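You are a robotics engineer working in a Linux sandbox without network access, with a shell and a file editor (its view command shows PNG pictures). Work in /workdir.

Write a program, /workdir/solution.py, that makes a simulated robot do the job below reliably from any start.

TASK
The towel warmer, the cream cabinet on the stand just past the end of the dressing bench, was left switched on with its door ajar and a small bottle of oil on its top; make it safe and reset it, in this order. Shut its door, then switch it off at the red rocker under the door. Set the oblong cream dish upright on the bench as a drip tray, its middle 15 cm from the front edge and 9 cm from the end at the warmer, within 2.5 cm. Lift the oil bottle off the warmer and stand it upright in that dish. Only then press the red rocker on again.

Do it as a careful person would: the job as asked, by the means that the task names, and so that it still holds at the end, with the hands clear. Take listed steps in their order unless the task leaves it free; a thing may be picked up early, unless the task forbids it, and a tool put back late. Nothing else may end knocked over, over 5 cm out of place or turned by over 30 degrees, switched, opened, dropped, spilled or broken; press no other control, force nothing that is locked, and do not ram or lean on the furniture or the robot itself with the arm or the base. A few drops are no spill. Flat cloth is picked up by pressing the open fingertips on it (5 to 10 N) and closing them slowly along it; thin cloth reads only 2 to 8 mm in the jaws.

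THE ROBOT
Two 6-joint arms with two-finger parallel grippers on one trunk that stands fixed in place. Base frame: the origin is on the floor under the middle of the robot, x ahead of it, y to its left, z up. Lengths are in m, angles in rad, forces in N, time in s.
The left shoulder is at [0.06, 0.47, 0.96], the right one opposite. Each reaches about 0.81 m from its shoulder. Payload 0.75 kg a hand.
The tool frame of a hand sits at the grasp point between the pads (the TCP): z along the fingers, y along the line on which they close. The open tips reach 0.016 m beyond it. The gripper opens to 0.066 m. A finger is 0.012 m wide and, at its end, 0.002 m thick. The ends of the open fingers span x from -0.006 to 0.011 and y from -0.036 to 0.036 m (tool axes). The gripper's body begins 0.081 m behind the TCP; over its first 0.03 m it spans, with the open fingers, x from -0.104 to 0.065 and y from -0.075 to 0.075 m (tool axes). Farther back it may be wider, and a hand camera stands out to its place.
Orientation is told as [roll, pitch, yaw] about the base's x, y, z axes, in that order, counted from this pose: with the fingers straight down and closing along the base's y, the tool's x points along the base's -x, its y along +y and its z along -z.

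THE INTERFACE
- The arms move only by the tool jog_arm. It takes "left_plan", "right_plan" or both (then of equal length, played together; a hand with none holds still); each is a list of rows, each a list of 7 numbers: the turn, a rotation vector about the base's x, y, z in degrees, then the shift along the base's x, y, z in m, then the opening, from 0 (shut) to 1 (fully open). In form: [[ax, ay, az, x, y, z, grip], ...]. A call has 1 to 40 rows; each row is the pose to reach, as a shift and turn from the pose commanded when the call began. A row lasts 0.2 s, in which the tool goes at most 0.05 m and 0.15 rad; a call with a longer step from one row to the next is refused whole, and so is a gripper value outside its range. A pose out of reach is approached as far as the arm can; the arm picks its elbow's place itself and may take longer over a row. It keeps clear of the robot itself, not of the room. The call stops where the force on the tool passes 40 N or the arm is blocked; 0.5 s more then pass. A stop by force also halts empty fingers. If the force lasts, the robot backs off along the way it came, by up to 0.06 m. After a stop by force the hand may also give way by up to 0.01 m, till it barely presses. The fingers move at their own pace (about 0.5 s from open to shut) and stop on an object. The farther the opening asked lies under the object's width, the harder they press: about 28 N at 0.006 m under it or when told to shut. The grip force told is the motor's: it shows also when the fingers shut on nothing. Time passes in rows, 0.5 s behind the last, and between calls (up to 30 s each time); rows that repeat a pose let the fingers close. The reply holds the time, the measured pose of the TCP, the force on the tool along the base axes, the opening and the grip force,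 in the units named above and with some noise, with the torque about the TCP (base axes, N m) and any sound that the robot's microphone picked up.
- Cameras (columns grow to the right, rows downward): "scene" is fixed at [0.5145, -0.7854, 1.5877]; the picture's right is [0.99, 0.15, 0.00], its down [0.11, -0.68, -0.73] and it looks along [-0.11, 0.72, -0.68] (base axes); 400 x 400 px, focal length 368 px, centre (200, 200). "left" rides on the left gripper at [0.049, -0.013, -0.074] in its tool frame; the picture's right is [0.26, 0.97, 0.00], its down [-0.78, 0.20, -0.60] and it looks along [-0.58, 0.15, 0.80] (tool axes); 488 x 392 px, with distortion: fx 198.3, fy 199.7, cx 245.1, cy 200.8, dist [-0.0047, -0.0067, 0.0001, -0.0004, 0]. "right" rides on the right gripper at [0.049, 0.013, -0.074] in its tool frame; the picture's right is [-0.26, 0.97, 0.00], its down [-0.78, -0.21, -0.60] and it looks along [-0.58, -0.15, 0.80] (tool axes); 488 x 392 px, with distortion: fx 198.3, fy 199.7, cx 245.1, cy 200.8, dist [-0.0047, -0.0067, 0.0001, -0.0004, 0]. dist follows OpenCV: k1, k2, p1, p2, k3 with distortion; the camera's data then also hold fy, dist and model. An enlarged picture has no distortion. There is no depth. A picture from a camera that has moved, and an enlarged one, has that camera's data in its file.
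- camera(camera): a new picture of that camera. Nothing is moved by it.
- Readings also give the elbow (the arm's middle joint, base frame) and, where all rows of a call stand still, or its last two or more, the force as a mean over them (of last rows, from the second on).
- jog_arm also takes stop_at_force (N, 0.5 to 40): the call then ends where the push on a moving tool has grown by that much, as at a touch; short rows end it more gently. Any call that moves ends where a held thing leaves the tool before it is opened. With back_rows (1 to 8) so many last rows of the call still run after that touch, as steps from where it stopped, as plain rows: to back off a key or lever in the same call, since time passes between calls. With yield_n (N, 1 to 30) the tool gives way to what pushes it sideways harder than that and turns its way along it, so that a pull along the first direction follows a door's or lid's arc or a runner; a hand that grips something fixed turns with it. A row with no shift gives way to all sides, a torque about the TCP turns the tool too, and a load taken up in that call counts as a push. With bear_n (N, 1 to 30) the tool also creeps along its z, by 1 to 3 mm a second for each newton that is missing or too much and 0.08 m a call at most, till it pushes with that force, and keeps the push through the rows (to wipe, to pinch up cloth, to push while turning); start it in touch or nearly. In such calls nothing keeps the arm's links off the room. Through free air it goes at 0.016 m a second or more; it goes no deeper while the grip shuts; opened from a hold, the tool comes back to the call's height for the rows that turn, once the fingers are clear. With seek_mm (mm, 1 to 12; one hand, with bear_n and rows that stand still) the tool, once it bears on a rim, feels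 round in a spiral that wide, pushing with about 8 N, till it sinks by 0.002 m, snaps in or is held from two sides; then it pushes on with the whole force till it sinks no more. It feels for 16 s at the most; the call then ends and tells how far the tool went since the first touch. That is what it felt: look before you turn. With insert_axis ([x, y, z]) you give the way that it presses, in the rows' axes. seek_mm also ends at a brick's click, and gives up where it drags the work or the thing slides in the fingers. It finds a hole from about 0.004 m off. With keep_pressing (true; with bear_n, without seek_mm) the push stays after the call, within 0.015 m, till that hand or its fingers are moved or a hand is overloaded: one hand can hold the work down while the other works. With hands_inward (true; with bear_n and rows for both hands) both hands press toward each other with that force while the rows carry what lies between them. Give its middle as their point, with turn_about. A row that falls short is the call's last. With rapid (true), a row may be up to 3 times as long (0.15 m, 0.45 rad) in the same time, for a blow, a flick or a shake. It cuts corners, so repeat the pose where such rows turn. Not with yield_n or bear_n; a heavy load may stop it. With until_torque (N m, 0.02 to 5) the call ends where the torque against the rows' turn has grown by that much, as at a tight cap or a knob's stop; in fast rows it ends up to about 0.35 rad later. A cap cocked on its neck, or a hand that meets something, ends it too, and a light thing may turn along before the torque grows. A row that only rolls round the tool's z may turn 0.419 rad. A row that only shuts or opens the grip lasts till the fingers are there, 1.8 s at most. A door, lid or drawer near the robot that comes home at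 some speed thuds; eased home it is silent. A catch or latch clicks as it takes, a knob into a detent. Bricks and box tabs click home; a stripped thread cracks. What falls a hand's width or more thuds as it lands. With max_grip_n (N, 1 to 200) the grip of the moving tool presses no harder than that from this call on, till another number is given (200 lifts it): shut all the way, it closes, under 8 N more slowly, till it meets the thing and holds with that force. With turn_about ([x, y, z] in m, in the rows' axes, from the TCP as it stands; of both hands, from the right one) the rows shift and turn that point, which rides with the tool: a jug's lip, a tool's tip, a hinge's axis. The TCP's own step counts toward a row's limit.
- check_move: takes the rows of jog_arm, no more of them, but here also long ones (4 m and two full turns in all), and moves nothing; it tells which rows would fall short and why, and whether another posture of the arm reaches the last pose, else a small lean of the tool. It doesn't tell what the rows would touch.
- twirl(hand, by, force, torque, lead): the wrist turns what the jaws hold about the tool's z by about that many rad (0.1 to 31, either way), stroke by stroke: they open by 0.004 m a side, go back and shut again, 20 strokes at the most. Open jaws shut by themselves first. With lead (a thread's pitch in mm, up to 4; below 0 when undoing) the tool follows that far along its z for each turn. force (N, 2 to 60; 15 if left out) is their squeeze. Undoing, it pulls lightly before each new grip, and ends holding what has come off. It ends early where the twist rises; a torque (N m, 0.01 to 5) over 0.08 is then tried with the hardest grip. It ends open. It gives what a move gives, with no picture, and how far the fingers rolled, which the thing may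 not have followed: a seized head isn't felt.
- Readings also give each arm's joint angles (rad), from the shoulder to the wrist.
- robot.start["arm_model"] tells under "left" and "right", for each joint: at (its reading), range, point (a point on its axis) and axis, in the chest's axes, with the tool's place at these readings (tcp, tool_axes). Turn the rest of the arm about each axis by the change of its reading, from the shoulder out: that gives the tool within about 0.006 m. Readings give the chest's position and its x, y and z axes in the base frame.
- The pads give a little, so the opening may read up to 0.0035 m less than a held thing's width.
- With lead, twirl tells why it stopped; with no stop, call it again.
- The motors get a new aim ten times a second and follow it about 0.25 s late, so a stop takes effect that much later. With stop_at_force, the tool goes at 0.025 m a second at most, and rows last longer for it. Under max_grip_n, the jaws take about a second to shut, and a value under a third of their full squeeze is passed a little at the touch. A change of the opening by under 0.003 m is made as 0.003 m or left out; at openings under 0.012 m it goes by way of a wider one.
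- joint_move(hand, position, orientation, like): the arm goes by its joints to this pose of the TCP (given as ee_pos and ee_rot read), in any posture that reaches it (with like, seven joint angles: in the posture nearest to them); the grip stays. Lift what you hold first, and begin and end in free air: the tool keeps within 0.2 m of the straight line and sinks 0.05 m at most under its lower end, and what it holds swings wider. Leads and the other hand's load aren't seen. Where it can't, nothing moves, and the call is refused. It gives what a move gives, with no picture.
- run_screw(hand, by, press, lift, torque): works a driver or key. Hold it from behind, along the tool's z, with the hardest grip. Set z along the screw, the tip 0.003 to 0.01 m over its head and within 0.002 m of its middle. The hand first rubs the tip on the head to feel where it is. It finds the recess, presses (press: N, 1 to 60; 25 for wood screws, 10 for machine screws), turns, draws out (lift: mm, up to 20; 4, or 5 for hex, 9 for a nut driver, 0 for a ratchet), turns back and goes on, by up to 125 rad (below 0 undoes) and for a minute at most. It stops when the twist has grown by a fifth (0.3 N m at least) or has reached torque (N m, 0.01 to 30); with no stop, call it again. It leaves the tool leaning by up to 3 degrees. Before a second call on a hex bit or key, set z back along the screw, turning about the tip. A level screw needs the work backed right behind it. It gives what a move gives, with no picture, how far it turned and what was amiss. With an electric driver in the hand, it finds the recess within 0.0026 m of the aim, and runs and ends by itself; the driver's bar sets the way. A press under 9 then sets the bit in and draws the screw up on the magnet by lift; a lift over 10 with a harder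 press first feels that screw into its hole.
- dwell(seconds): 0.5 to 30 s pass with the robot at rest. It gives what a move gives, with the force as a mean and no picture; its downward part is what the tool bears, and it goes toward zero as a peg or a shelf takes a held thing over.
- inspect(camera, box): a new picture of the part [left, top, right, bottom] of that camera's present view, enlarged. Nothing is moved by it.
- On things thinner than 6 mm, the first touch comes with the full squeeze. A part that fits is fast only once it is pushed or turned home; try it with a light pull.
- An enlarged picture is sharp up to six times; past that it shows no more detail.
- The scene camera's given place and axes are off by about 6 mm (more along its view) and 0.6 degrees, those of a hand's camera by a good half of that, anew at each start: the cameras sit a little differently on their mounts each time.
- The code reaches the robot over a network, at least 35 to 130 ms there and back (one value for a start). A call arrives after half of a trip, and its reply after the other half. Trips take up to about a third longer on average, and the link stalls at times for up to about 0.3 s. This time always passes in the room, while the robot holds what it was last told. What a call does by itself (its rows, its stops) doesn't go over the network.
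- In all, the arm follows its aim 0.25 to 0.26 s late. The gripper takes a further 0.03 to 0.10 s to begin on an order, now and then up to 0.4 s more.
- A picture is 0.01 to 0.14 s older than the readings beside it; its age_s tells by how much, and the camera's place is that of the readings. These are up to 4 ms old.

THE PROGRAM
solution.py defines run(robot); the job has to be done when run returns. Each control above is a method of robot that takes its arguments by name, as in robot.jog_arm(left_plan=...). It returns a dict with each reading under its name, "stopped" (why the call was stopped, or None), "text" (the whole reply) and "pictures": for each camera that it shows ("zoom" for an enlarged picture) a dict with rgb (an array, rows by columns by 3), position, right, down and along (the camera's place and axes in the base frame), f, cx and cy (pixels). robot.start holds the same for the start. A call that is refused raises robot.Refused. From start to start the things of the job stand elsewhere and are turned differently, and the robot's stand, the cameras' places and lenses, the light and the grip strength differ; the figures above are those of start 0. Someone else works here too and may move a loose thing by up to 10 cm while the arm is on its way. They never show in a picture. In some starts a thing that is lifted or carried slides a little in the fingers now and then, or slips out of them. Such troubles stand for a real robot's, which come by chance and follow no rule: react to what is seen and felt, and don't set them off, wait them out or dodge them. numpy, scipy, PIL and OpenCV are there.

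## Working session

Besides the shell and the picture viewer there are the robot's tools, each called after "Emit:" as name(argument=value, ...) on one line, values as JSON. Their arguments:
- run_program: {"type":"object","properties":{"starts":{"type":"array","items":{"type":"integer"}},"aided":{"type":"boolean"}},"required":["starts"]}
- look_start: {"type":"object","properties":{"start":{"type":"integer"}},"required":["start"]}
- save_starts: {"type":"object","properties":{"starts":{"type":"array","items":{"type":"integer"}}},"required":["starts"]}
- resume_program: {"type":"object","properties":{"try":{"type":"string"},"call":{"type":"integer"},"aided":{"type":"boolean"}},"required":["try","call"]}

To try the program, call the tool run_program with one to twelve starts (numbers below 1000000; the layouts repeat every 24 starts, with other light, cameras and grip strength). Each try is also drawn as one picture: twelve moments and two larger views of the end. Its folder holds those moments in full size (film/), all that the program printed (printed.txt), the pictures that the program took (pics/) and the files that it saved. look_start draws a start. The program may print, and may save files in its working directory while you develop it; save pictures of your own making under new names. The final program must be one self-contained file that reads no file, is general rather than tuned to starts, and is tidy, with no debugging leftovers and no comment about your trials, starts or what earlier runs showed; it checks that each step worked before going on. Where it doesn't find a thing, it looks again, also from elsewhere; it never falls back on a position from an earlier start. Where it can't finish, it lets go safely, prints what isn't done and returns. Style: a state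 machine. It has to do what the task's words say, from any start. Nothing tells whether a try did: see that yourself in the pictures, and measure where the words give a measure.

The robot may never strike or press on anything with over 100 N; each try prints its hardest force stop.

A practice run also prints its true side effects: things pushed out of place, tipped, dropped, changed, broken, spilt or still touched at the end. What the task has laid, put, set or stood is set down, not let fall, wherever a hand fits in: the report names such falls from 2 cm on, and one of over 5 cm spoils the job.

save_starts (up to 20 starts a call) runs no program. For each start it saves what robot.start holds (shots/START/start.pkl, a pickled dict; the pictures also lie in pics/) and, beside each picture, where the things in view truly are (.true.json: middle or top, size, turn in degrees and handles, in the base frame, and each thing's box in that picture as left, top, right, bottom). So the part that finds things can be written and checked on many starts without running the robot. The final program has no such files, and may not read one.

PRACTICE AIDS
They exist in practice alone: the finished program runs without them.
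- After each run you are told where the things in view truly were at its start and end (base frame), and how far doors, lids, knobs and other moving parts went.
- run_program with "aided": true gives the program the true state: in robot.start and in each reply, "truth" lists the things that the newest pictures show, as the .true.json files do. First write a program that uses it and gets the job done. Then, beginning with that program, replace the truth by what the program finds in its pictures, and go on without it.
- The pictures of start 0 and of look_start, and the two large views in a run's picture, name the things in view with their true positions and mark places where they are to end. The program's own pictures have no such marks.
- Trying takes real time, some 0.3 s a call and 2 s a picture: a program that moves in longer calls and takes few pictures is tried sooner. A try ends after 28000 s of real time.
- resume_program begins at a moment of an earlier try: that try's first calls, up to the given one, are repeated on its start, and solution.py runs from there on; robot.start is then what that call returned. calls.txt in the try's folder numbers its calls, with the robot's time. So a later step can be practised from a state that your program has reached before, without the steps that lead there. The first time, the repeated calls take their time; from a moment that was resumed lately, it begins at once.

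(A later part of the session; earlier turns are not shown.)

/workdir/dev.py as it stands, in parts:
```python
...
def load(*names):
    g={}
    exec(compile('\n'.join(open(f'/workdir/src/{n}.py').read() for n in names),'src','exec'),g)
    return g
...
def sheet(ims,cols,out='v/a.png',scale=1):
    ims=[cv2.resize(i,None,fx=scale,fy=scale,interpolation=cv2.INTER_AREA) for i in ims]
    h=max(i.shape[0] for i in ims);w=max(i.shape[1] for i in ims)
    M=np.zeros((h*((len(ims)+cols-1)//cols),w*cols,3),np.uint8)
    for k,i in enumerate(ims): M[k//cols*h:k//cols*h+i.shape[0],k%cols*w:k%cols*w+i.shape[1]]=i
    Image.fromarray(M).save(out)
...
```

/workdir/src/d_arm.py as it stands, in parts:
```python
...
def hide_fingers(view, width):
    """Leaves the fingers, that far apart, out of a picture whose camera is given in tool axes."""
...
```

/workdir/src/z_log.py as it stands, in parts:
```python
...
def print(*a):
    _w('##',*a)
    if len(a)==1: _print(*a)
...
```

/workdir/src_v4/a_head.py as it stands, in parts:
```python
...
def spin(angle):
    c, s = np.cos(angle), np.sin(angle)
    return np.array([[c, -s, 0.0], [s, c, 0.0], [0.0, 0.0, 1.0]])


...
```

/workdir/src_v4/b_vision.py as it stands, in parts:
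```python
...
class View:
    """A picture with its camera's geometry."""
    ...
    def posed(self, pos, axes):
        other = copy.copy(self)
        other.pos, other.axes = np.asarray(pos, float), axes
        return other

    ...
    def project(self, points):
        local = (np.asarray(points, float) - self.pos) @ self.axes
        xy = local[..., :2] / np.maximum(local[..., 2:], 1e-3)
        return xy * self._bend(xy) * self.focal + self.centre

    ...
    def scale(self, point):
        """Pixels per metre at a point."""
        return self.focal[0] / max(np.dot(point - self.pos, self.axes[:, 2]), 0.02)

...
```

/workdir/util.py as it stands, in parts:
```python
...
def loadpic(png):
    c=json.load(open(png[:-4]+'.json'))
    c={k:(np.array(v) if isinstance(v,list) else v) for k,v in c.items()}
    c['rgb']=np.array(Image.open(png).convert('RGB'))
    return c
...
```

```bash
cd /workdir && cat src/e_job.py; cat dev.py t_v.py t_s3.py t_ex.py rep.sh mk.sh mkd.sh
```

```text
# ------------------------------------------------------------------ the job

# Places in the bench's frame and in the warmer's. Only the left arm reaches the warmer's top and
# only the right one the dish, so the bottle changes hands standing on the warmer's stand.
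DISH_PLACE = (0.15, -0.09, BENCH_TOP)
ROCKER, LAMP = (0.012, -0.358, 0.834), (0.006, 0.0355, 0.0)
HANDOVER = (-0.055, -0.52, STAND_TOP)
WAY_DOWN = ((-0.085, -0.49, WARMER_TOP + 0.02), (-0.08, -0.53, 0.98), (-0.08, -0.53, 0.85))
OVER_RIM = BENCH_TOP + DISH_HEIGHT + 0.016
FINGERTIP = np.array([-0.0016, 0.0, 0.0158])
PRESS_TILT = np.radians(27)
STEPS = ("shut the door", "switch off", "set the dish", "stand the bottle", "switch on")


def apart(a, b):
    return np.linalg.norm((a - b)[:2])


class Job:
    """The states of the job. Each returns the name of the next one or raises Trouble."""

    def __init__(self, robot):
        self.robot = robot
        self.left, self.right = Arm(robot, "left", 0.0), Arm(robot, "right", -1.1)
        self.room = self.dish = self.bottle = self.errand = None
        self.differ = np.zeros(3)  # where the right hand sees things, less where the fixed camera does
        self.done = set()

    def scene(self):
        """The fixed camera's whole view at twice its size, with the arms out of the way."""
        self.left.park()
        self.right.park()
        plain = self.robot.camera(camera="scene")["pictures"]["scene"]
        height, width = (size // 2 for size in plain["rgb"].shape[:2])
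        tiles = []
        for top, left in itertools.product((0, height), (0, width)):
            zoom = self.robot.inspect(camera="scene", box=[left, top, left + width, top + height])["pictures"]["zoom"]
            small = cv2.resize(zoom["rgb"], (width, height), interpolation=cv2.INTER_AREA)
            gain = np.median((plain["rgb"][top:top + height, left:left + width] + 1.0) / (small + 1.0), axis=(0, 1))
            tiles.append({**zoom, "rgb": zoom["rgb"] * gain})
        rgb = np.vstack([np.hstack([tile["rgb"] for tile in row]) for row in (tiles[:2], tiles[2:])])
        view = View({**tiles[0], "rgb": np.clip(rgb, 0, 255).astype(np.uint8)})
        return view.nudged(self.room.nudge) if self.room else view

    def survey(self):
        room = Room(self.scene())
        if not room.found:
            self.left.rest, self.right.rest = self.left.rest - 0.15, self.right.rest + 0.7
            raise Trouble("the warmer and the bench are not made out")
        self.room = room
        for arm in (self.left, self.right):
            arm.room = spin(room.corner[2])
            arm.calibrate()
        return "shut the door"

    # ---- the door and the rocker

    def shut_door(self):
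        arm, room = self.left, self.room

        def on_door(angle, out):
            return arm.bringing(0.016 * UP, place(room.warmer - [0, 0, angle], (-out, -0.17, 1.07)), np.radians(35))

        arm.grip(0.0)
        arm.reach_out(*on_door(room.door, 0.05))
        arm.look(learn=True)
        arm.glide(*on_door(room.door, 0.02), pace=0.008, learn=False)
        arm.feel(*on_door(0.0, -0.04), pace=0.005, give=0.014)
        arm.back_off(0.04)
        angle = room.door_angle(self.scene())
        if angle is None or angle > 0.025:
            room.door = room.door if angle is None else angle
            raise Trouble("the door does not show shut")
        self.done.add("shut the door")
        return "switch off"

    def at_rocker(self, face, offset):
        """The pose with the fingertips that far from the rocker's face, in the warmer's axes.

        Their edge is square to the front, which keeps the knuckles off the overhanging door, and the
        hand is banked away from the door's handle.
        """
        yaw = self.room.warmer[2]
        axes = attitude(yaw, PRESS_TILT, np.radians(-25))
        return face + spin(yaw) @ offset - axes @ FINGERTIP, axes

    def sight_rocker(self):
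        arm, warmer = self.left, self.room.warmer
        guess = place(warmer, ROCKER)
        arm.reach_out(*arm.bringing(FINGERTIP, guess + spin(warmer[2]) @ (-0.08, 0.0, 0.04), PRESS_TILT))
        arm.look(learn=True)
        for offset in ((-0.075, 0.012, 0.05), (-0.1, 0.04, 0.06), (-0.1, -0.015, 0.07)):
            arm.glide(*self.at_rocker(guess, offset))
            face = find_rocker(arm.look(learn=True), guess, spin(warmer[2])[:, 0])
            if face is not None:
                face = fit_rocker(arm.zoom(face, 0.035), face, warmer[2])
            if face is not None:
                return face
        raise Trouble("the rocker is not found")

    def switch(self, on):
        """Presses the rocker, its left half for on and its right half for off, till the lamp agrees."""
        arm, yaw = self.left, self.room.warmer[2]
        arm.grip(0.0)
        face = self.sight_rocker()
        for shift in (0.0, 0.002, -0.002, 0.004, None):
            aside = (0.0058 + (shift or 0.0)) * (1 if on else -1)
            arm.glide(*self.at_rocker(face, (-0.055, 0.012, 0.043)))
            arm.settle(*self.at_rocker(face, (-0.04, 0.008, 0.036)), pace=0.008)
            face = fit_rocker(arm.zoom(face, 0.03), face, yaw)
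            lit = None if face is None else lamp_lit(arm.look(), face + spin(yaw) @ LAMP)
            print("rocker", face, lit)
            if lit is on:
                return
            if lit is None or shift is None:
                raise Trouble("the lamp does not show the warmer " + ("on" if on else "off"))
            for gap in (0.022, 0.009):
                arm.glide(*self.at_rocker(face, (-gap, aside, 0.003)), pace=0.006)
            arm.feel(*self.at_rocker(face, (0.016, aside, 0.003)), pace=0.0015, give=0.006)
            print("tip", arm.pose[0] + arm.pose[1] @ FINGERTIP - face)
            arm.glide(*self.at_rocker(face, (-0.03, aside, 0.003)), pace=0.008, learn=False)

    def switch_off(self):
        self.switch(False)
        self.done.add("switch off")
        return "take stock"

    def switch_on(self):
        self.switch(True)
        self.done.add("switch on")
        return "look over"

    # ---- the dish and the bottle

    def dish_errand(self):
        return DishErrand(self.right, place(self.room.corner, DISH_PLACE), self.room.corner[2])

    def bottle_errand(self, arm, *feet):
        """An errand in which that arm reaches the bottle at all these places, or None.

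        The right hand comes steeply over the bench, the left one flatly onto the warmer's top.
        """
        def poses(tilt):
            return [arm.bringing(np.zeros(3), np.array([*foot[:2], max(foot[2] + 0.02, OVER_RIM) + CAP_MIDDLE]), tilt)
                    for foot in feet]

        tilt = arm.steepest(poses, *((54, 40) if arm is self.right else (13, 8)))
        return None if tilt is None else BottleErrand(arm, tilt)

    def locate_dish(self, view):
        corner = self.room.corner
        dish = find_dish(view, place(corner, (0.17, -0.25, 0.0)), (0.17, 0.25))
        for spot in (DISH_PLACE, (0.15, -0.25, BENCH_TOP), (0.15, -0.42, BENCH_TOP)):
            dish = dish or self.dish_errand().go_and_see(place(corner, spot))
        if dish is None:
            raise Trouble("the dish is not found")
        return dish

    def locate_bottle(self, view):
        """One picture does not tell the bottle's height, so each surface is searched within its own bounds."""
        warmer, corner = self.room.warmer, self.room.corner
        in_dish = np.array([*self.dish.pos[:2], BENCH_TOP + RIB_TOP])
        bottle = None
        for foot, span in ((place(warmer, (0.155, -0.205, WARMER_TOP)), (0.16, 0.21)),
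                           (place(warmer, (0.02, -0.49, STAND_TOP)), (0.125, 0.075)), (in_dish, 0.04),
                           (place(corner, (0.14, -0.14, BENCH_TOP)), 0.14)):
            bottle = bottle or find_bottle(view, foot, span)
        for arm, foot, span in ((self.right, in_dish, 0.04), (self.right, place(warmer, HANDOVER), 0.05),
                                (self.left, place(warmer, (0.06, -0.3, WARMER_TOP)), 0.13)):
            errand = self.bottle_errand(arm, foot)
            if errand and not bottle:
                bottle = errand.go_and_see(foot + self.differ * (arm is self.right), span)
                arm.park()
        if bottle is None:
            raise Trouble("the bottle is not found standing")
        return bottle

    def take_stock(self):
        """Looks where the dish and the bottle stand, and chooses the next step from that."""
        self.done -= {"set the dish", "stand the bottle"}
        view, goal = self.scene(), place(self.room.corner, DISH_PLACE)
        self.dish = self.locate_dish(view)
        if apart(self.dish.pos, goal) < 0.02:
            self.done.add("set the dish")
        self.bottle = self.locate_bottle(view)
        inside = (np.abs((self.bottle.pos - self.dish.pos) @ self.dish.axes) < [0.04, 0.025, 0.03]).all()
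        print("stock", self.dish.pos, self.dish.pos - goal, self.dish.support, self.bottle.pos, self.bottle.support, self.bottle.tilt)
        if apart(self.dish.pos, goal) > (0.02 if inside else 0.014):
            return "empty the dish" if inside else "set the dish"
        if inside and self.bottle.tilt < 0.095:
            self.done.add("stand the bottle")
            return "switch on"
        near = self.bottle.pos[2] < 1.0 and self.bottle_errand(self.right, self.bottle.pos)
        return "stand the bottle" if near else "fetch the bottle"

    def look_over(self):
        """Ends the job, unless something was moved meanwhile; then the warmer goes off again first."""
        view, before = self.scene(), (self.dish, self.bottle)
        now = (self.locate_dish(view), self.locate_bottle(view))
        if all(apart(new.pos, old.pos) < 0.015 for new, old in zip(now, before)):
            return "withdraw"
        self.done -= {"set the dish", "stand the bottle", "switch on"}
        return "switch off"

    def start(self, errand, guess):
        """Begins an errand; returns its thing as the hand camera sees it."""
        if errand is None:
            raise Trouble("the place is out of reach")
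        self.errand = errand
        seen = errand.go_and_see(guess)
        if seen is None:
            raise Trouble(f"the hand camera does not find the {errand.name}")
        return seen

    def set_dish(self):
        errand = self.dish_errand()
        dish = self.start(errand, self.dish.pos + self.differ)
        if apart(dish.pos, self.dish.pos) < 0.035:
            self.differ = (dish.pos - self.dish.pos) * [1, 1, 0]
        goal = np.array([*(errand.goal + self.differ)[:2], dish.pos[2]])
        errand.pick(dish)
        errand.carry(goal + errand.LIFT * UP, 0.01)
        errand.measure_hold()
        errand.lower(goal)
        return "take stock"

    def fetch_bottle(self):
        errand, warmer = self.bottle_errand(self.left, self.bottle.pos), self.room.warmer
        bottle = self.start(errand, self.bottle.pos)
        errand.pick(bottle)
        for spot in WAY_DOWN:
            if spot[2] < errand.trail[0][2] + 0.05:
                errand.carry(place(warmer, spot))
                errand.measure_hold()
        errand.carry(place(warmer, HANDOVER) + 0.025 * UP, 0.01)
        errand.lower(place(warmer, HANDOVER))
        return "take stock"

    def lift_over_dish(self, target):
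        """Takes the bottle with the right hand and lifts it higher than the dish's rim."""
        errand = self.bottle_errand(self.right, self.bottle.pos, target)
        bottle = self.start(errand, self.bottle.pos + self.differ)
        errand.pick(bottle)
        errand.carry(np.array([*errand.trail[0][:2], OVER_RIM]))
        return errand

    def stand_bottle(self):
        """The bottle stands upright only midway between two of the dish's ribs, so that is checked at touch."""
        errand, guess = self.lift_over_dish(self.dish.pos), self.dish.pos + self.differ
        beside = guess + spin(self.right.bearing(guess)) @ [-0.04, 0.07, 0.0]
        errand.carry(np.array([*beside[:2], OVER_RIM]))
        errand.measure_hold()
        dish = find_dish(errand.look_past(), guess, 0.03)
        if dish is None or apart(dish.pos, guess) > 0.022:
            raise Trouble("the dish is not at its place")
        errand.carry(np.array([*dish.pos[:2], OVER_RIM]), 0.01)
        errand.measure_hold()
        # Pressing down pushes the soft arm a little outward.
        dish, aside = self.dish_under(errand, dish), -0.002 * spin(self.right.bearing(dish.pos))[:, 0]
        for _ in range(6):
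            errand.touch_down(dish.pos + RIB_TOP * UP + aside)
            errand.measure_hold()
            dish = self.dish_under(errand, dish)
            miss = errand.held()[0] - dish.pos - RIB_TOP * UP
            print("touch", errand.held()[0], dish.pos, dish.support, miss)
            if (np.abs(miss @ dish.axes) < [0.002, 0.008, 0.005]).all():
                break
            aside -= miss * [0.4, 0.4, 0.0]
        errand.let_go()
        return "take stock"

    @staticmethod
    def dish_under(errand, dish):
        """The dish as it shows now past the held bottle."""
        again = DishErrand.fit(errand.look_past(), dish.pos, dish.axes, 0.01)
        if again.support < 0.35 or apart(again.pos, dish.pos) > 0.008:
            raise Trouble("the dish has moved")
        return again

    def empty_dish(self):
        stand = place(self.room.warmer, HANDOVER) + self.differ
        errand = self.lift_over_dish(stand)
        errand.carry(np.array([*stand[:2], OVER_RIM]))
        errand.lower(stand)
        return "take stock"

    def free_hands(self):
        """Sets down whatever is still held."""
        if self.errand and self.errand.hold:
            self.errand.put_back()

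    def withdraw(self):
        self.left.park()
        self.right.park()


def run(robot):
    job = Job(robot)
    # Each state with its action, the state that follows trouble, and how often it may be entered.
    states = {
        "survey": (job.survey, "survey", 3),
        "shut the door": (job.shut_door, "shut the door", 3),
        "switch off": (job.switch_off, "switch off", 4),
        "take stock": (job.take_stock, "take stock", 20),
        "set the dish": (job.set_dish, "take stock", 6),
        "fetch the bottle": (job.fetch_bottle, "take stock", 4),
        "stand the bottle": (job.stand_bottle, "take stock", 5),
        "empty the dish": (job.empty_dish, "take stock", 3),
        "switch on": (job.switch_on, "switch on", 4),
        "look over": (job.look_over, "look over", 3),
        "withdraw": (job.withdraw, "withdraw", 3),
    }
    state, entered, troubles = "survey", collections.Counter(), 0
    while state and entered["withdraw"] < states["withdraw"][2]:
        if entered[state] >= states[state][2] or troubles >= 4:
            state = "withdraw"
        action, after_trouble, _ = states[state]
        entered[state] += 1
        try:
            job.free_hands()
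            state, troubles = action(), 0
        except (Trouble, robot.Refused) as trouble:
            print(f"{state}: {trouble}")
            state, troubles = after_trouble, troubles + 1
    missing = [step for step in STEPS if step not in job.done]
    print("not done: " + ", ".join(missing) if missing else "done")
import glob
from util import *
def load(*names):
    g={}
    exec(compile('\n'.join(open(f'/workdir/src/{n}.py').read() for n in names),'src','exec'),g)
    return g
def draw(m,fit=None,img=None,scale=1):
    view,P,T,S,U=m
    im=(view.rgb if img is None else img).copy()
    if scale!=1 and img is None: im=cv2.resize(im,None,fx=scale,fy=scale,interpolation=cv2.INTER_CUBIC)
    px=(view.project(P)+0.5)*scale-0.5
    for k,(p,u) in enumerate(zip(px,U)):
        if u and np.abs(p).max()<5000:
            col=(0,255,0) if fit is None or fit.hits[k] else (255,0,0)
            cv2.circle(im,(int(p[0]*16),int(p[1]*16)),20,col,-1,cv2.LINE_AA,4)
    return im
def sheet(ims,cols,out='v/a.png',scale=1):
    ims=[cv2.resize(i,None,fx=scale,fy=scale,interpolation=cv2.INTER_AREA) for i in ims]
    h=max(i.shape[0] for i in ims);w=max(i.shape[1] for i in ims)
    M=np.zeros((h*((len(ims)+cols-1)//cols),w*cols,3),np.uint8)
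    for k,i in enumerate(ims): M[k//cols*h:k//cols*h+i.shape[0],k%cols*w:k%cols*w+i.shape[1]]=i
    Image.fromarray(M).save(out)
def mosaic2(d,first=1):
    c=mosaic(d,first);base=loadpic(d+'/pics/000_scene.png')['rgb'].astype(np.float32)
    im=c['rgb'].astype(np.float32)
    for r in (0,1):
        for k in (0,1):
            t=im[r*400:r*400+400,k*400:k*400+400];b=base[r*200:r*200+200,k*200:k*200+200]
            t*=np.median((b+1)/(cv2.resize(t,(200,200),interpolation=cv2.INTER_AREA)+1),axis=(0,1))
    c['rgb']=np.clip(im,0,255).astype(np.uint8);return c
def dw(fit,scale=1,img=None):
    w=fit.wire;return draw((w.view,w.points,0,0,fit.seen),fit,img,scale)
def crop(fit,size=300,pad=1.35):
    w=fit.wire;px=w.view.project(w.points[w.usable]);c=(px.min(0)+px.max(0))/2;h=max(np.ptp(px,axis=0).max()*pad/2,8);k=size/2/h
    im=cv2.warpAffine(w.view.rgb,np.array([[k,0,size/2-k*c[0]],[0,k,size/2-k*c[1]]]),(size,size),flags=cv2.INTER_CUBIC)
    for p,u,hit in zip((w.view.project(w.points)-c)*k+size/2,fit.seen,fit.hits):
        if u: cv2.circle(im,(int(p[0]*16),int(p[1]*16)),20,(0,255,0) if hit else (255,0,0),-1,cv2.LINE_AA,4)
    return im
def bundle(g,model,D0,SD,views,starts,spread,faint=.012,its=5,reaches=(12,8,5,4,3)):
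    names=list(D0);D=dict(D0);C=[np.array(s,float) for s in starts];spread=np.array(spread);m=len(spread);n=len(names);N=n+m*len(views)
    for it in range(its):
        fits=[g['Fit'](lambda c:model(v,c,D),C[k],spread,reaches if it<2 else (4,3),faint,starts[k]) for k,v in enumerate(views)];C=[f.values for f in fits]
        J=[];O=[];W=[]
        for k,v in enumerate(views):
            w=model(v,C[k],D);px,nr=w.view.normals(w.points,w.tangents);off,con=g['find_edges'](w.view,px,nr,w.tones,max(7-2*it,3));j=np.zeros((len(px),N))
            for i,nm in enumerate(names):
                D2=dict(D);D2[nm]+=1e-6;w2=model(v,C[k],D2);j[:,i]=((w2.view.project(w2.points)-px)*nr).sum(1)*1e6
            for i in range(m):
                c=C[k].copy();c[i]+=1e-6;w2=model(v,c,D);j[:,n+m*k+i]=((w2.view.project(w2.points)-px)*nr).sum(1)*1e6
            J.append(j);O.append(off);W.append(w.usable&w.view.shows(px)&(con>faint))
        J=np.vstack(J);O=np.concatenate(O);W=np.concatenate(W);miss=O
        sig=np.r_[np.broadcast_to(SD,n),np.tile(spread,len(views))];cur=np.r_[[D[a]-D0[a] for a in names],np.concatenate(C)-np.concatenate(starts)]
        for wd in (5,3,2,1.5,1,1,1):
            ww=W/(1+(miss/wd)**2)**2*.25
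            st=np.linalg.solve((J.T*ww)@J+np.diag(1/sig**2),(J.T*ww)@O-cur/sig**2);miss=O-J@st
        for i,nm in enumerate(names): D[nm]+=st[i]
        C=[C[k]+st[n+m*k:n+m*k+m] for k in range(len(views))]
    print({k:round(float(v),4) for k,v in D.items()},[round(float(f.support()),2) for f in fits],np.median(abs(miss[W])))
    return D,np.array(C),fits
def scene_of(d,k=0):
    """k-th scene picture of a run, as Job.scene builds it."""
    import itertools
    f=sorted(glob.glob(d+'/pics/*.png'));i=[j for j,x in enumerate(f) if x.endswith('scene.png') and '/000_' not in x][k]
    plain=loadpic(f[i]);h,w=(s//2 for s in plain['rgb'].shape[:2]);tiles=[]
    for j,(top,left) in enumerate(itertools.product((0,h),(0,w))):
        z=loadpic(f[i+1+j]);small=cv2.resize(z['rgb'],(w,h),interpolation=cv2.INTER_AREA)
        gain=np.median((plain['rgb'][top:top+h,left:left+w]+1.)/(small+1.),axis=(0,1));tiles.append({**z,'rgb':z['rgb']*gain})
    rgb=np.vstack([np.hstack([t['rgb'] for t in row]) for row in (tiles[:2],tiles[2:])])
    return {**tiles[0],'rgb':np.clip(rgb,0,255).astype(np.uint8)}
from dev import *
import pickle,json
g=load('a_head','b_vision','c_things','c_loose','d_arm');globals().update(g)
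def handview(d,n):
    LOG=pickle.load(open(d+'/log.pkl','rb'))
    for c,side,pos,axes,w,pose,off in LOG:
        if c==n:
            k=[x[0] for x in LOG if x[1]==side].index(n)
            f=[x for x in sorted(glob.glob(d+f'/pics/*{side}.png')) if '/000_' not in x][k]
            v=View(loadpic(f));p,R=pose
            v=hide_fingers(v.posed((pos-p)@R,R.T@axes),w)
            return v.posed(pos,axes),pose
if __name__=='__main__':
    ims=[]
    for d,n,p in (('runs/021_start41',81,[0.5922,-0.2014,0.8475]),('runs/021_start41',83,[0.5922,-0.2014,0.8475]),('runs/021_start57',82,[0.5516,-0.3365,0.8536]),('runs/021_start57',84,[0.5516,-0.3365,0.8536])):
        v,pose=handview(d,n)
        s=fit_dish(v,np.array(p),np.eye(3),[0.008,0.008,0.004,0.01,0.01,0.1])
        print(s.pos,s.support,s.fit.support('rim'),s.fit.support('ribs'),s.fit.hits.sum(),s.fit.seen.sum(),s.fit.wire.usable.sum(),np.degrees(np.arcsin(-pose[1][2,2])))
        ims.append(dw(s.fit))
    r=Room(View(mosaic2('runs/021_start57',3)));print(r.warmer,r.corner,[r.fit.support(k) for k in('front','end')])
    ims.append(dw(r.fit)[400:800,150:638])
    r=Room(View(mosaic2('runs/020_start33',3)));print(r.warmer,r.corner,[r.fit.support(k) for k in('front','end')])
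    ims.append(dw(r.fit)[400:800,150:638])
    sheet(ims,2)
from t_r1 import *
import re,sys
def zooms(r):
    Z=pickle.load(open(f'runs/{r}/zlog.pkl','rb'));txt=open(f'runs/{r}/log.txt').read()
    import json;sc=np.array(json.load(open(f'runs/{r}/pics/000_scene.json'))['position'])
    fs=[f for f in sorted(glob.glob(f'runs/{r}/pics/*_zoom.png')) if np.linalg.norm(np.array(json.load(open(f[:-3]+'json'))['position'])-sc)>.05]
    assert len(fs)==len(Z),(len(fs),len(Z))
    H={};tr=None;lid=None;dish=None
    for l in txt.split('\n'):
        m=re.match(r'\s+truth bottle \[(.*)\] (\d+)',l)
        if m: tr=(np.array(eval(m[1])),int(m[2]))
        m=re.match(r'\s+truth lid \[(.*)\] (\d+)',l)
        if m: lid=np.array(eval(m[1]))
        m=re.match(r'\s+truth p dish \[(.*)\] (\d+)',l)
        if m: dish=np.array(eval(m[1]))
        m=re.match(r'\[(\d+)\] hold bottle .* up=\[(.*?)\] foot=\[(.*?)\]',l)
        if m: H[int(m[1])]=(np.array([float(x) for x in m[2].split()]),np.array([float(x) for x in m[3].split()]),tr,lid,dish)
    out=[]
    for f,(n,side,pos,axes,w,(p,A),off) in zip(fs,Z):
        if n in H:
            v=g['View'](loadpic(f)).posed(pos,axes);t=v.posed((v.pos-p)@A,A.T@v.axes);g['hide_fingers'](t,w);v.masked=t.masked
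            out.append((n,side,v,(p,A),*H[n]))
    return out
def axes_of(up): 
    up=g['unit'](up);return g['turn'](np.cross([0,0,1.],up))
if __name__=='__main__':
    ims=[]
    for r in sys.argv[1:]:
        for n,side,v,(p,A),up,foot,tr,lid,dish in zooms(r):
            if side=='left' or n<int(170): continue
            b=g['fit_bottle'](v,foot,axes_of(up),[.005]*3+[.1]*2,(0.001,))
            im=dw(b.fit);cv2.putText(im,f'{n} true {tr[1]} est {np.degrees(np.arccos(up[2])):.0f}',(5,20),0,.6,(0,0,255),2);ims.append(im)
            print(r,n,v.rgb.shape,v.scale(foot),up,tr,(lid-tr[0])/.034)
    sheet(ims,6,scale=.6)
import glob,numpy as np,cv2,sys
rows=[]
ds={d.split('start')[1]:d for d in sorted(glob.glob('runs/01[789]_*')+glob.glob('runs/02*_*'))}
for s,d in ds.items():
    o=[int(s)]
    for cam in('left','right','scene'):
        v=[];m=[]
        for f in sorted(glob.glob(f'{d}/pics/*_{cam}.png')):
            im=cv2.imread(f);top=im[:150,120:400] if cam!='scene' else im[100:,150:]
            v.append((top.max(2)>=250).mean());m.append(np.median(top))
        o+=[v[0],np.median(v),max(v),np.median(m)]
    rows.append(o)
R=np.array(rows);np.set_printoptions(precision=2,suppress=True,linewidth=150)
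for k,cam in enumerate(('left','right','scene')):
    o=np.argsort(-R[:,4+4*k]);print(cam,'start, burnt at start / median / max, median level');print(R[o[[0,1,2,3,4,5,len(o)//2,-2,-1]]][:,[0,1+4*k,2+4*k,3+4*k,4+4*k]])
#!/bin/bash
# rep.sh RUN : brief of each try
for d in /workdir/runs/$1_start*; do echo "--- $(basename $d): $(grep -E '^=====' $d/log.txt | sed 's/===== //' | sed 's/take_stock/./' | tr '\n' ' ')"; grep -E "^## (touch|[a-z ]+:)|KEPT|Error" $d/log.txt | cut -c1-170; grep "truth bottle" $d/log.txt | tail -1; done
#!/bin/bash
cd /workdir/src; cat $(for n in "$@"; do echo $n.py; done) > ../solution.py
cd /workdir; ./mk.sh a_head b_vision c_things c_loose d_arm d_errand e_job z_log
```

```bash
cd /workdir && cat runs/022_start63/log.txt | cut -c1-200 | grep -v "_play" | head -90; ls runs/022_start63/pics | grep png | tr '\n' ' '
```

```text
===== survey
      truth p dish [0.662, -0.259, 0.862] 0
      truth bottle [0.63, 0.29, 1.18] 0
      truth lid [0.63, 0.29, 1.214] 0
===== shut_door
[8] t=7.7 l grip p=[0.3004 0.4598 1.1568]  w=0.0 F=[0.0, 0.3, 5.0] 
[9] t=10.9 l glide p=[0.4308 0.4579 1.0778] err=[-1.3  2.1 -1.4] rot=0.4 w=0.0 F=[0.0, 1.6, 6.4] 
[10] look left off=[ 0.  -0.1 -0.1 -3.2 -0.4  1. ]
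[11] t=12.6 l glide p=[0.459  0.443  1.0775] err=[-0.4 -0.7 -1.6] rot=0.7 w=0.0 F=[-11.5, 2.1, -4.2] 
[28] t=26.1 l feel p=[0.5401 0.4265 1.0751] err=[-48.4   6.5  -4.1] rot=0.4 w=0.0 F=[-14.1, 1.5, -5.9]  heard: click
[29] t=27.6 l glide p=[0.507  0.4275 1.0995] err=[-0.6 -1.9  1.3] rot=0.7 w=0.0 F=[15.8, -2.2, 3.2] 
[30] t=30.6 l glide p=[0.3005 0.4452 1.1574] err=[ 1.7 -2.  -2.6] rot=0.2 w=0.0 F=[-8.2, -0.1, -11.5] 
===== switch_off
[37] t=33.6 l grip p=[0.2971 0.4676 1.1644]  w=0.0 F=[0.5, -0.7, -7.3] 
[39] t=38.8 l glide p=[0.4789 0.2345 0.8796] err=[-1.5 -3.6 -0.2] rot=0.7 w=0.0 F=[-9.3, 5.9, 5.7] 
      truth switch [0.578, 0.23, 0.834] 7.0
[40] look left off=[ 0.3 -0.1 -0.1 -2.9 -0.4  1.5]
[41] t=41.4 l glide p=[0.4829 0.2481 0.8865] err=[-0.7  2.7 -2.7] rot=0.4 w=0.0 F=[-7.7, 9.0, 4.3] 
[42] look left off=[ 0.2 -0.1 -0.1 -2.7 -0.5  1.5]
[44] t=42.6 l glide p=[0.5018 0.2429 0.8867] err=[1.4 2.3 2.5] rot=0.4 w=0.0 F=[-10.8, 6.1, 4.4] 
[45] t=43.9 l glide p=[0.5142 0.2352 0.8756] err=[-1.2 -1.3 -1.6] rot=0.6 w=0.0 F=[-11.1, 5.8, 4.6] 
## rocker [0.5723 0.225  0.8357] False
===== take_stock
[48] t=46.3 l glide p=[0.469  0.2457 0.8936] err=[-0.7  0.8 -2.7] rot=0.3 w=0.0 F=[9.7, -6.2, -10.1] 
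[49] t=50.0 l glide p=[0.2729 0.3541 1.1585] err=[ 2.5 -0.4 -1.5] rot=0.7 w=0.0 F=[-8.7, 4.8, -11.7] 
## stock [ 0.6593 -0.2575  0.8475] [ 0.0599 -0.1761 -0.0025] 0.9705882352941176 [0.6255 0.2933 1.1388] 0.8979591836734694 0.03105522167556784
===== set_dish
[56] t=55.6 r grip p=[ 0.1704 -0.6813  1.167 ]  w=0.066 F=[1.0, -1.8, 1.4] 
[58] t=61.8 r glide p=[ 0.5946 -0.2803  0.9719] err=[-2.6 -0.8 -2.8] rot=0.6 w=0.066 F=[-14.0, -5.0, -0.5] 
[59] t=62.7 r glide p=[ 0.5983 -0.2776  0.9754] err=[1.  1.8 0.8] rot=0.4 w=0.066 F=[-14.7, -5.1, -1.4] 
[60] look right off=[-0.   0.   0.   1.   0.1  0.3]
[60] sight dish (array([ 0.6611, -0.2545,  0.8483]), 0.009, 0.88, 0.1)
[61] t=64.9 r grip p=[ 0.6    -0.2773  0.9771]  w=0.03 F=[-4.9, -3.0, 1.8] 
[62] t=66.7 r glide p=[ 0.6392 -0.3123  0.9155] err=[-0.2 -0.1 -1.1] rot=0.5 w=0.03 F=[-19.7, -3.5, -1.3] 
[63] follow dish (array([ 0.661 , -0.2543,  0.8486]), 0.006, 0.73, 0.0)
[64] t=68.0 r glide p=[ 0.6505 -0.3028  0.8964] err=[0.5 2.2 1.9] rot=0.2 w=0.03 F=[-18.5, -4.6, 0.2] 
[65] follow dish (array([ 0.6603, -0.2547,  0.8488]), 0.007, 0.73, 0.1)
[66] t=69.8 r glide p=[ 0.6593 -0.2999  0.8741] err=[-0.2 -0.9  0.3] rot=0.4 w=0.03 F=[-18.6, -4.2, 2.2] 
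[67] follow dish (array([ 0.6603, -0.2547,  0.8492]), 0.006, 0.72, 0.2)
      truth p dish [0.662, -0.26, 0.862] 0
[68] t=72.9 r grip p=[ 0.6615 -0.2987  0.8749]  w=0.0032 F=[-16.9, -4.0, 0.3] 
      truth p dish [0.657, -0.259, 0.872] 2
[69] t=74.3 r glide p=[ 0.6571 -0.2973  0.8861] err=[-1.8  2.6 -8.1] rot=1.2 w=0.0032 F=[11.3, 2.1, -7.9] 
      truth p dish [0.658, -0.262, 0.88] 2
[70] t=75.3 r glide p=[ 0.6573 -0.3005  0.8941] err=[-1.6 -0.6 -0.1] rot=0.3 w=0.0032 F=[4.1, 1.6, -9.1] 
[71] hold dish d=[ 2.4 -2.9  0.5] turn=[ 0.4  0.2 -0.3] up=[0.005 0.009 1.   ] foot=[ 0.6569 -0.2577  0.8668]  0.73
      truth p dish [0.603, -0.082, 0.882] 1
[72] t=80.2 r glide p=[ 0.6012 -0.1223  0.8946] err=[-0.4 -0.8 -0.6] rot=0.2 w=0.0032 F=[-19.1, -13.9, -2.0] 
[73] hold dish d=[ 0.9  0.7 -0.1] turn=[ 0.6  0.1 -0.5] up=[0.004 0.012 1.   ] foot=[ 0.5999 -0.0784  0.8676]  0.74
      truth p dish [0.603, -0.085, 0.873] 1
[74] t=81.6 r glide p=[ 0.6005 -0.1245  0.8855] err=[-1.6 -1.9 -5.2] rot=0.5 w=0.0032 F=[4.2, 3.1, 3.9] 
[75] hold dish d=[-0.5 -0.5  0.1] turn=[-0.2  0.   0.2] up=[0.006 0.003 1.   ] foot=[ 0.6    -0.0811  0.8587]  0.8
      truth p dish [0.604, -0.082, 0.874] 1
[76] t=83.0 r glide p=[ 0.602  -0.122   0.8871] err=[ 0.3 -0.1  2.1] rot=0.3 w=0.0032 F=[-19.0, -12.9, -1.8] 
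      truth p dish [0.605, -0.081, 0.874] 1
      truth p dish [0.604, -0.082, 0.872] 1
      truth p dish [0.604, -0.082, 0.87] 1
      truth p dish [0.604, -0.082, 0.867] 1
      truth p dish [0.604, -0.082, 0.863] 1
      truth p dish [0.604, -0.081, 0.863] 1
      truth p dish [0.605, -0.081, 0.862] 0
      truth p dish [0.606, -0.08, 0.862] 0
[86] t=90.9 r feel p=[ 0.6038 -0.1203  0.8732] err=[ 2.1  1.7 23.1] rot=0.6 w=0.0032 F=[3.5, 1.9, 8.3] 
[87] t=94.1 r grip p=[ 0.6032 -0.1206  0.8728]  w=0.0298 F=[-3.2, -1.9, 0.4] 
[88] t=96.5 r glide p=[ 0.5738 -0.1366  0.9402] err=[1.1 3.7 7.6] rot=1.0 w=0.0298 F=[18.2, 13.1, -1.8] 
===== take_stock
[89] t=100.1 r glide p=[ 0.2611 -0.3388  1.1615] err=[-0.1  0.7  1.5] rot=1.2 w=0.0298 F=[2.3, 0.1, -6.9] 
## stock [ 0.6031 -0.0792  0.8486] [ 0.0037  0.0022 -0.0014] 0.9191176470588235 [0.6255 0.2931 1.1388] 0.8775510204081632 0.03085968203853643
===== fetch_bottle
[96] t=107.5 l grip p=[0.2943 0.4716 1.1684]  w=0.066 F=[6.4, 1.1, 5.7] 
[98] t=112.7 l glide p=[0.5216 0.3217 1.2221] err=[-2.3 -3.2 -3.5] rot=1.0 w=0.066 F=[2.3, 0.4, 6.5] 
[99] t=113.6 l glide p=[0.5238 0.324  1.2264] err=[-0.  -0.9  0.8] rot=1.1 w=0.066 F=[-7.0, 0.4, -1.6] 
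[100] look left off=[ 0.3 -0.1 -0.1 -2.6 -0.4  1.4]
[100] sight bottle (array([0.6332, 0.2804, 1.1398]), -0.0, 0.82, 1.0)
[101] t=116.0 l grip p=[0.5248 0.3255 1.2255]  w=0.066 F=[-5.4, 0.6, -1.4] 
[102] t=117.6 l glide p=[0.5847 0.3005 1.2144] err=[-1.8  4.1 -4.1] rot=1.1 w=0.066 F=[-14.8, 5.0, -8.1] 
[103] follow bottle None
[104] t=119.6 l glide p=[0.5472 0.3118 1.2245] err=[-0.5 -0.7  0.7] rot=0.2 w=0.066 F=[15.8, -4.6, 5.7] 
[105] t=120.8 l grip p=[0.5472 0.3118 1.2245]  w=0.066 F=[13.6, -5.4, 4.4] 
[106] t=121.6 l glide p=[0.5333 0.3153 1.2274] err=[1.2 1.4 0.8] rot=0.2 w=0.066 F=[14.1, -4.8, 6.2] 
[107] look left off=[ 0.2 -0.1 -0.1 -2.6 -0.4  1.4]
[108] t=123.5 l glide p=[0.4842 0.3286 1.2294] err=[-0.5 -0.9 -0. ] rot=0.4 w=0.066 F=[13.4, -2.1, 6.5] 
[109] look left off=[ 0.3 -0.1 -0.1 -2.6 -0.4  1.4]
[110] t=126.0 l glide p=[0.4652 0.2895 1.2282] err=[-0.8  0.2 -1.2] rot=0.3 w=0.066 F=[11.4, -4.0, 5.0] 
[111] look left off=[ 0.3 -0.1 -0.1 -2.6 -0.4  1.4]
[112] t=128.9 l glide p=[0.4976 0.3728 1.2332] err=[ 4.  -0.2  3.8] rot=0.7 w=0.066 F=[-11.1, 1.2, -9.6] 
[113] look left off=[ 0.3 -0.1 -0.1 -2.5 -0.4  1.4]
[113] sight bottle None
## fetch the bottle: the bottle is not where it was
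===== take_stock
000_left.png 000_right.png 000_scene.png 002_scene.png 003_zoom.png 004_zoom.png 005_zoom.png 006_zoom.png 011_left.png 037_scene.png 038_zoom.png 039_zoom.png 040_zoom.png 041_zoom.png 046_left.png 048_left.png 049_zoom.png 053_zoom.png 054_left.png 059_scene.png 060_zoom.png 061_zoom.png 062_zoom.png 063_zoom.png 069_right.png 073_right.png 075_right.png 077_right.png 082_right.png 085_right.png 087_right.png 107_scene.png 108_zoom.png 109_zoom.png 110_zoom.png 111_zoom.png 117_left.png 121_left.png 125_left.png 128_left.png 130_left.png 132_left.png 136_scene.png 137_zoom.png 138_zoom.png 139_zoom.png 140_zoom.png 146_left.png 148_left.png 150_left.png 153_left.png 156_scene.png 157_zoom.png 158_zoom.png 159_zoom.png 160_zoom.png 166_left.png 168_left.png 170_left.png 172_left.png 176_scene.png 177_zoom.png 178_zoom.png 179_zoom.png 180_zoom.png 186_left.png 189_left.png 193_left.png 196_left.png 198_left.png 200_left.png 203_scene.png 204_zoom.png 205_zoom.png 206_zoom.png 207_zoom.png 
```

```bash
cd /workdir && python -c "
from dev import *
d='runs/022_start63/pics/'
ims=[np.array(Image.open(d+f+'.png').convert('RGB')) for f in ('000_left','048_left','049_zoom','053_zoom','054_left','117_left','121_left','125_left','128_left')]
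sheet(ims,3,scale=0.9)
import json;print(json.load(open(d+'053_zoom.json')));print(json.load(open(d+'054_left.json')))
"
```

```text
{'position': [0.4239, 0.2167, 0.8712], 'right': [-0.0844, 0.7892, -0.6083], 'down': [-0.1543, 0.5927, 0.7905], 'along': [0.9844, 0.1606, 0.0717], 'f': 905.3, 'cx': 193.8, 'cy': 522.2, 'age_s': 0.041}
{'position': [0.4241, 0.2165, 0.8715], 'right': [-0.0838, 0.789, -0.6087], 'down': [-0.1549, 0.5931, 0.7901], 'along': [0.9844, 0.1605, 0.0725], 'f': 198.3, 'cx': 245.1, 'cy': 200.8, 'fy': 199.7, 'dist': [-0.0047, -0.0067, 0.0001, -0.0004, 0], 'model': 'radial', 'age_s': 0.014}
```

View /workdir/v/a.png

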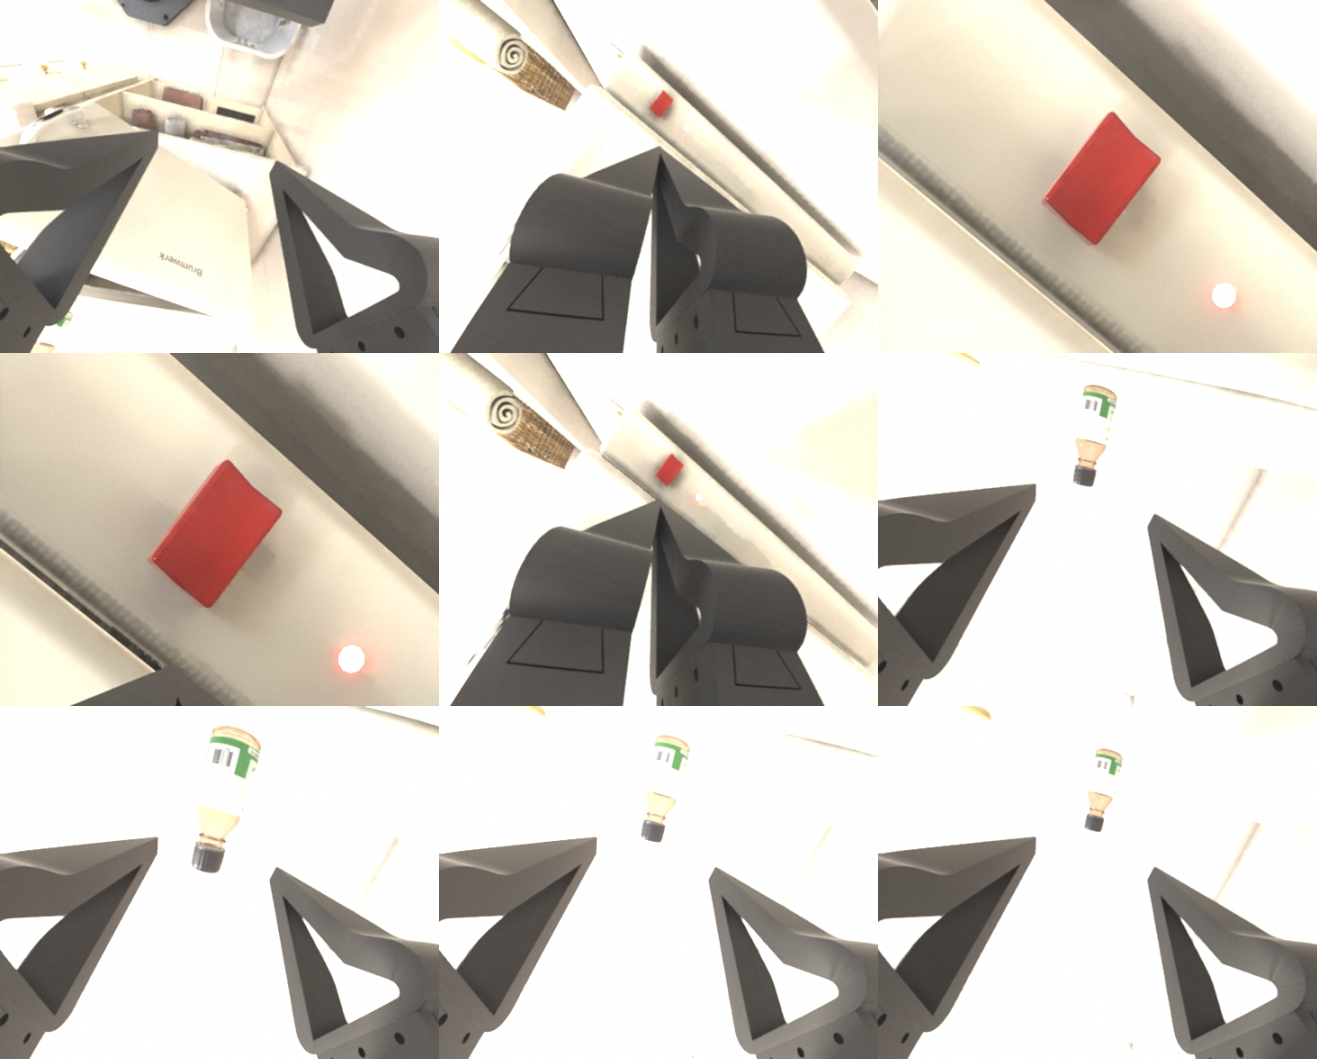

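```bash
cd /workdir && cat > t_lamp.py <<'EOF'
from dev import *
import pickle,json,re,sys
g=load('a_head','b_vision','c_things','c_loose','d_arm');globals().update(g)
def lampzooms(d):
    Z=pickle.load(open(f'{d}/zlog.pkl','rb'));txt=open(f'{d}/log.txt').read()
    sc=np.array(json.load(open(f'{d}/pics/000_scene.json'))['position'])
    fs=[f for f in sorted(glob.glob(f'{d}/pics/*_zoom.png')) if np.linalg.norm(np.array(json.load(open(f[:-3]+'json'))['position'])-sc)>.05]
    if len(fs)!=len(Z): return []
    out=[];last=0;sw=None;R={}
    for l in txt.split('\n'):
        m=re.match(r'\[(\d+)\]',l)
        if m: last=int(m[1])
        m=re.match(r'\s+truth switch \[(.*)\] (\S+)',l)
        if m: sw=float(m[2])
        m=re.match(r'## rocker \[(.*)\] (\w+)',l)
        if m: R[last+1]=(np.array([float(x) for x in m[1].split()]),m[2],sw)
    for f,(n,side,pos,axes,w,(p,A),off) in zip(fs,Z):
        if n in R:
            v=View(loadpic(f)).posed(pos,axes);t=v.posed((v.pos-p)@A,A.T@v.axes);hide_fingers(t,w);v.masked=t.masked
            x=A[:,2].copy();yaw=np.arctan2(x[1],x[0])
            out.append((v,R[n][0]+spin(yaw)@[0.006,0.0355,0],R[n][1],R[n][2]))
    return out
if __name__=='__main__':
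    ims=[]
    for d in sorted(glob.glob('runs/02[12]_*')):
        for v,lamp,lit,sw in lampzooms(d)[:2]:
            c=v.project(lamp);h=v.scale(lamp)*0.009;k=48/h
            im=cv2.warpAffine(v.rgb,np.array([[k,0,48-k*c[0]],[0,k,48-k*c[1]]]),(96,96))
            cv2.putText(im,f'{d[-2:]} {lit[0]} {sw}',(2,10),0,.35,(0,0,255),1);ims.append(im)
    sheet(ims,12)
EOF
python t_lamp.py
```

```text
(no output)
```

View /workdir/v/a.png

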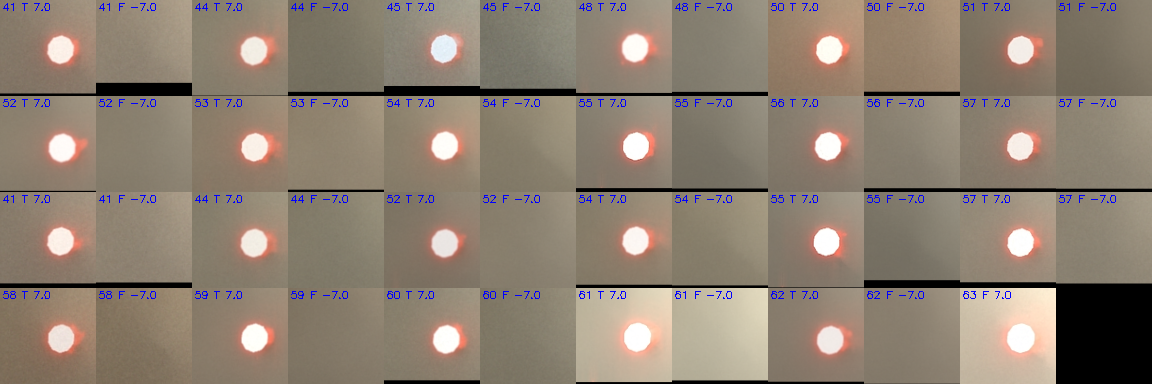

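```bash
cd /workdir && cat > t_ex2.py <<'EOF'
import glob,numpy as np,cv2,json
rows=[]
ds={d.split('start')[1]:d for d in sorted(glob.glob('runs/01[789]_*')+glob.glob('runs/02*_*'))}
def lin(im): return ((im/255.)**2.2)
for s,d in ds.items():
    o=[int(s)]
    sc=np.array(json.load(open(f'{d}/pics/000_scene.json'))['position'])
    for cam in('left','right','scene'):
        im=cv2.imread(f'{d}/pics/000_{cam}.png');o+=[im.mean()]
    z=[f for f in sorted(glob.glob(f'{d}/pics/*_zoom.png')) if np.linalg.norm(np.array(json.load(open(f[:-3]+'json'))['position'])-sc)>.05]
    o+=[cv2.imread(z[0]).mean(),cv2.imread(z[-3]).mean()]
    rows.append(o)
R=np.array(rows);np.set_printoptions(precision=0,suppress=True,linewidth=200)
for k,n in enumerate(('left','right','scene','lzoom')):
    o=np.argsort(R[:,k+1]);print(n,R[o,k+1]);print('   ',R[o,0][[0,1,2,-4,-3,-2,-1]])
EOF
python t_ex2.py; ls shots | wc -l; python - <<'EOF'
import glob,cv2,numpy as np
np.set_printoptions(precision=0,suppress=True,linewidth=200)
for cam in ('left','right','scene'):
    print(cam,np.sort([cv2.imread(f).mean() for f in glob.glob(f'/workdir/shots/*/pics/000_{cam}.png')]))
EOF
```

```text
40
left [ 99. 100. 105. 108. 108. 110. 112. 114. 114. 115. 116. 116. 116. 117. 117. 118. 119. 120. 122. 123. 123. 123. 123. 125. 125. 125. 126. 126. 127. 130. 130. 131. 131. 132. 136. 143. 143. 149. 149.
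 160.]
right [108. 109. 114. 116. 118. 118. 119. 120. 121. 124. 125. 125. 125. 126. 127. 127. 128. 128. 129. 129. 130. 131. 131. 131. 133. 133. 134. 134. 135. 136. 136. 137. 137. 140. 140. 142. 144. 146. 147.
 147.]
scene [108. 112. 112. 113. 115. 116. 117. 119. 119. 120. 120. 120. 121. 122. 122. 123. 123. 123. 123. 124. 124. 125. 126. 127. 128. 129. 129. 129. 129. 131. 135. 136. 137. 139. 139. 141. 142. 143. 147.
 150.]Traceback (most recent call last):
  File "/workdir/t_ex2.py", line 11, in <module>
    o+=[cv2.imread(z[0]).mean(),cv2.imread(z[-3]).mean()]
                                           ~^^^^
IndexError: list index out of range
```

```bash
cd /workdir && sed -i 's/cv2.imread(z\[-3\]).mean()/cv2.imread(z[-1]).mean()/' t_ex2.py && python t_ex2.py
```

```text
left [100. 107. 108. 108. 109. 110. 112. 112. 112. 112. 113. 115. 115. 116. 117. 117. 117. 118. 118. 119. 120. 121. 121. 121. 122. 123. 123. 123. 123. 123. 124. 125. 125. 125. 126. 126. 126. 127. 127.
 128. 129. 130. 130. 131. 131. 135. 136. 138. 143. 149. 160. 168. 197.]
    [ 8. 49. 23. 16. 38. 61. 63.]
right [104. 107. 107. 109. 112. 113. 116. 116. 117. 118. 119. 119. 120. 121. 122. 123. 124. 124. 125. 125. 125. 126. 126. 127. 127. 127. 127. 128. 129. 129. 129. 129. 129. 130. 131. 131. 131. 133. 133.
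 134. 134. 135. 136. 136. 136. 137. 137. 139. 140. 140. 144. 146. 147.]
    [43. 42. 57. 13.  1.  4. 36.]
scene [104. 106. 108. 108. 112. 113. 114. 115. 115. 116. 117. 119. 119. 119. 119. 120. 120. 120. 122. 122. 123. 123. 124. 124. 125. 125. 125. 126. 126. 126. 127. 127. 128. 128. 129. 129. 129. 129. 129.
 130. 130. 131. 136. 137. 139. 139. 141. 141. 142. 147. 147. 150. 152.]
    [43. 54. 23. 48. 31.  1. 44.]
lzoom [ 98. 102. 106. 106. 108. 110. 111. 111. 113. 113. 114. 114. 114. 115. 115. 115. 115. 117. 117. 117. 118. 118. 118. 119. 120. 120. 120. 121. 121. 122. 123. 123. 123. 123. 124. 124. 125. 126. 129.
 130. 131. 131. 131. 132. 132. 134. 136. 142. 149. 152. 152. 182. 200.]
    [51. 28. 23. 13. 38. 61. 63.]
```

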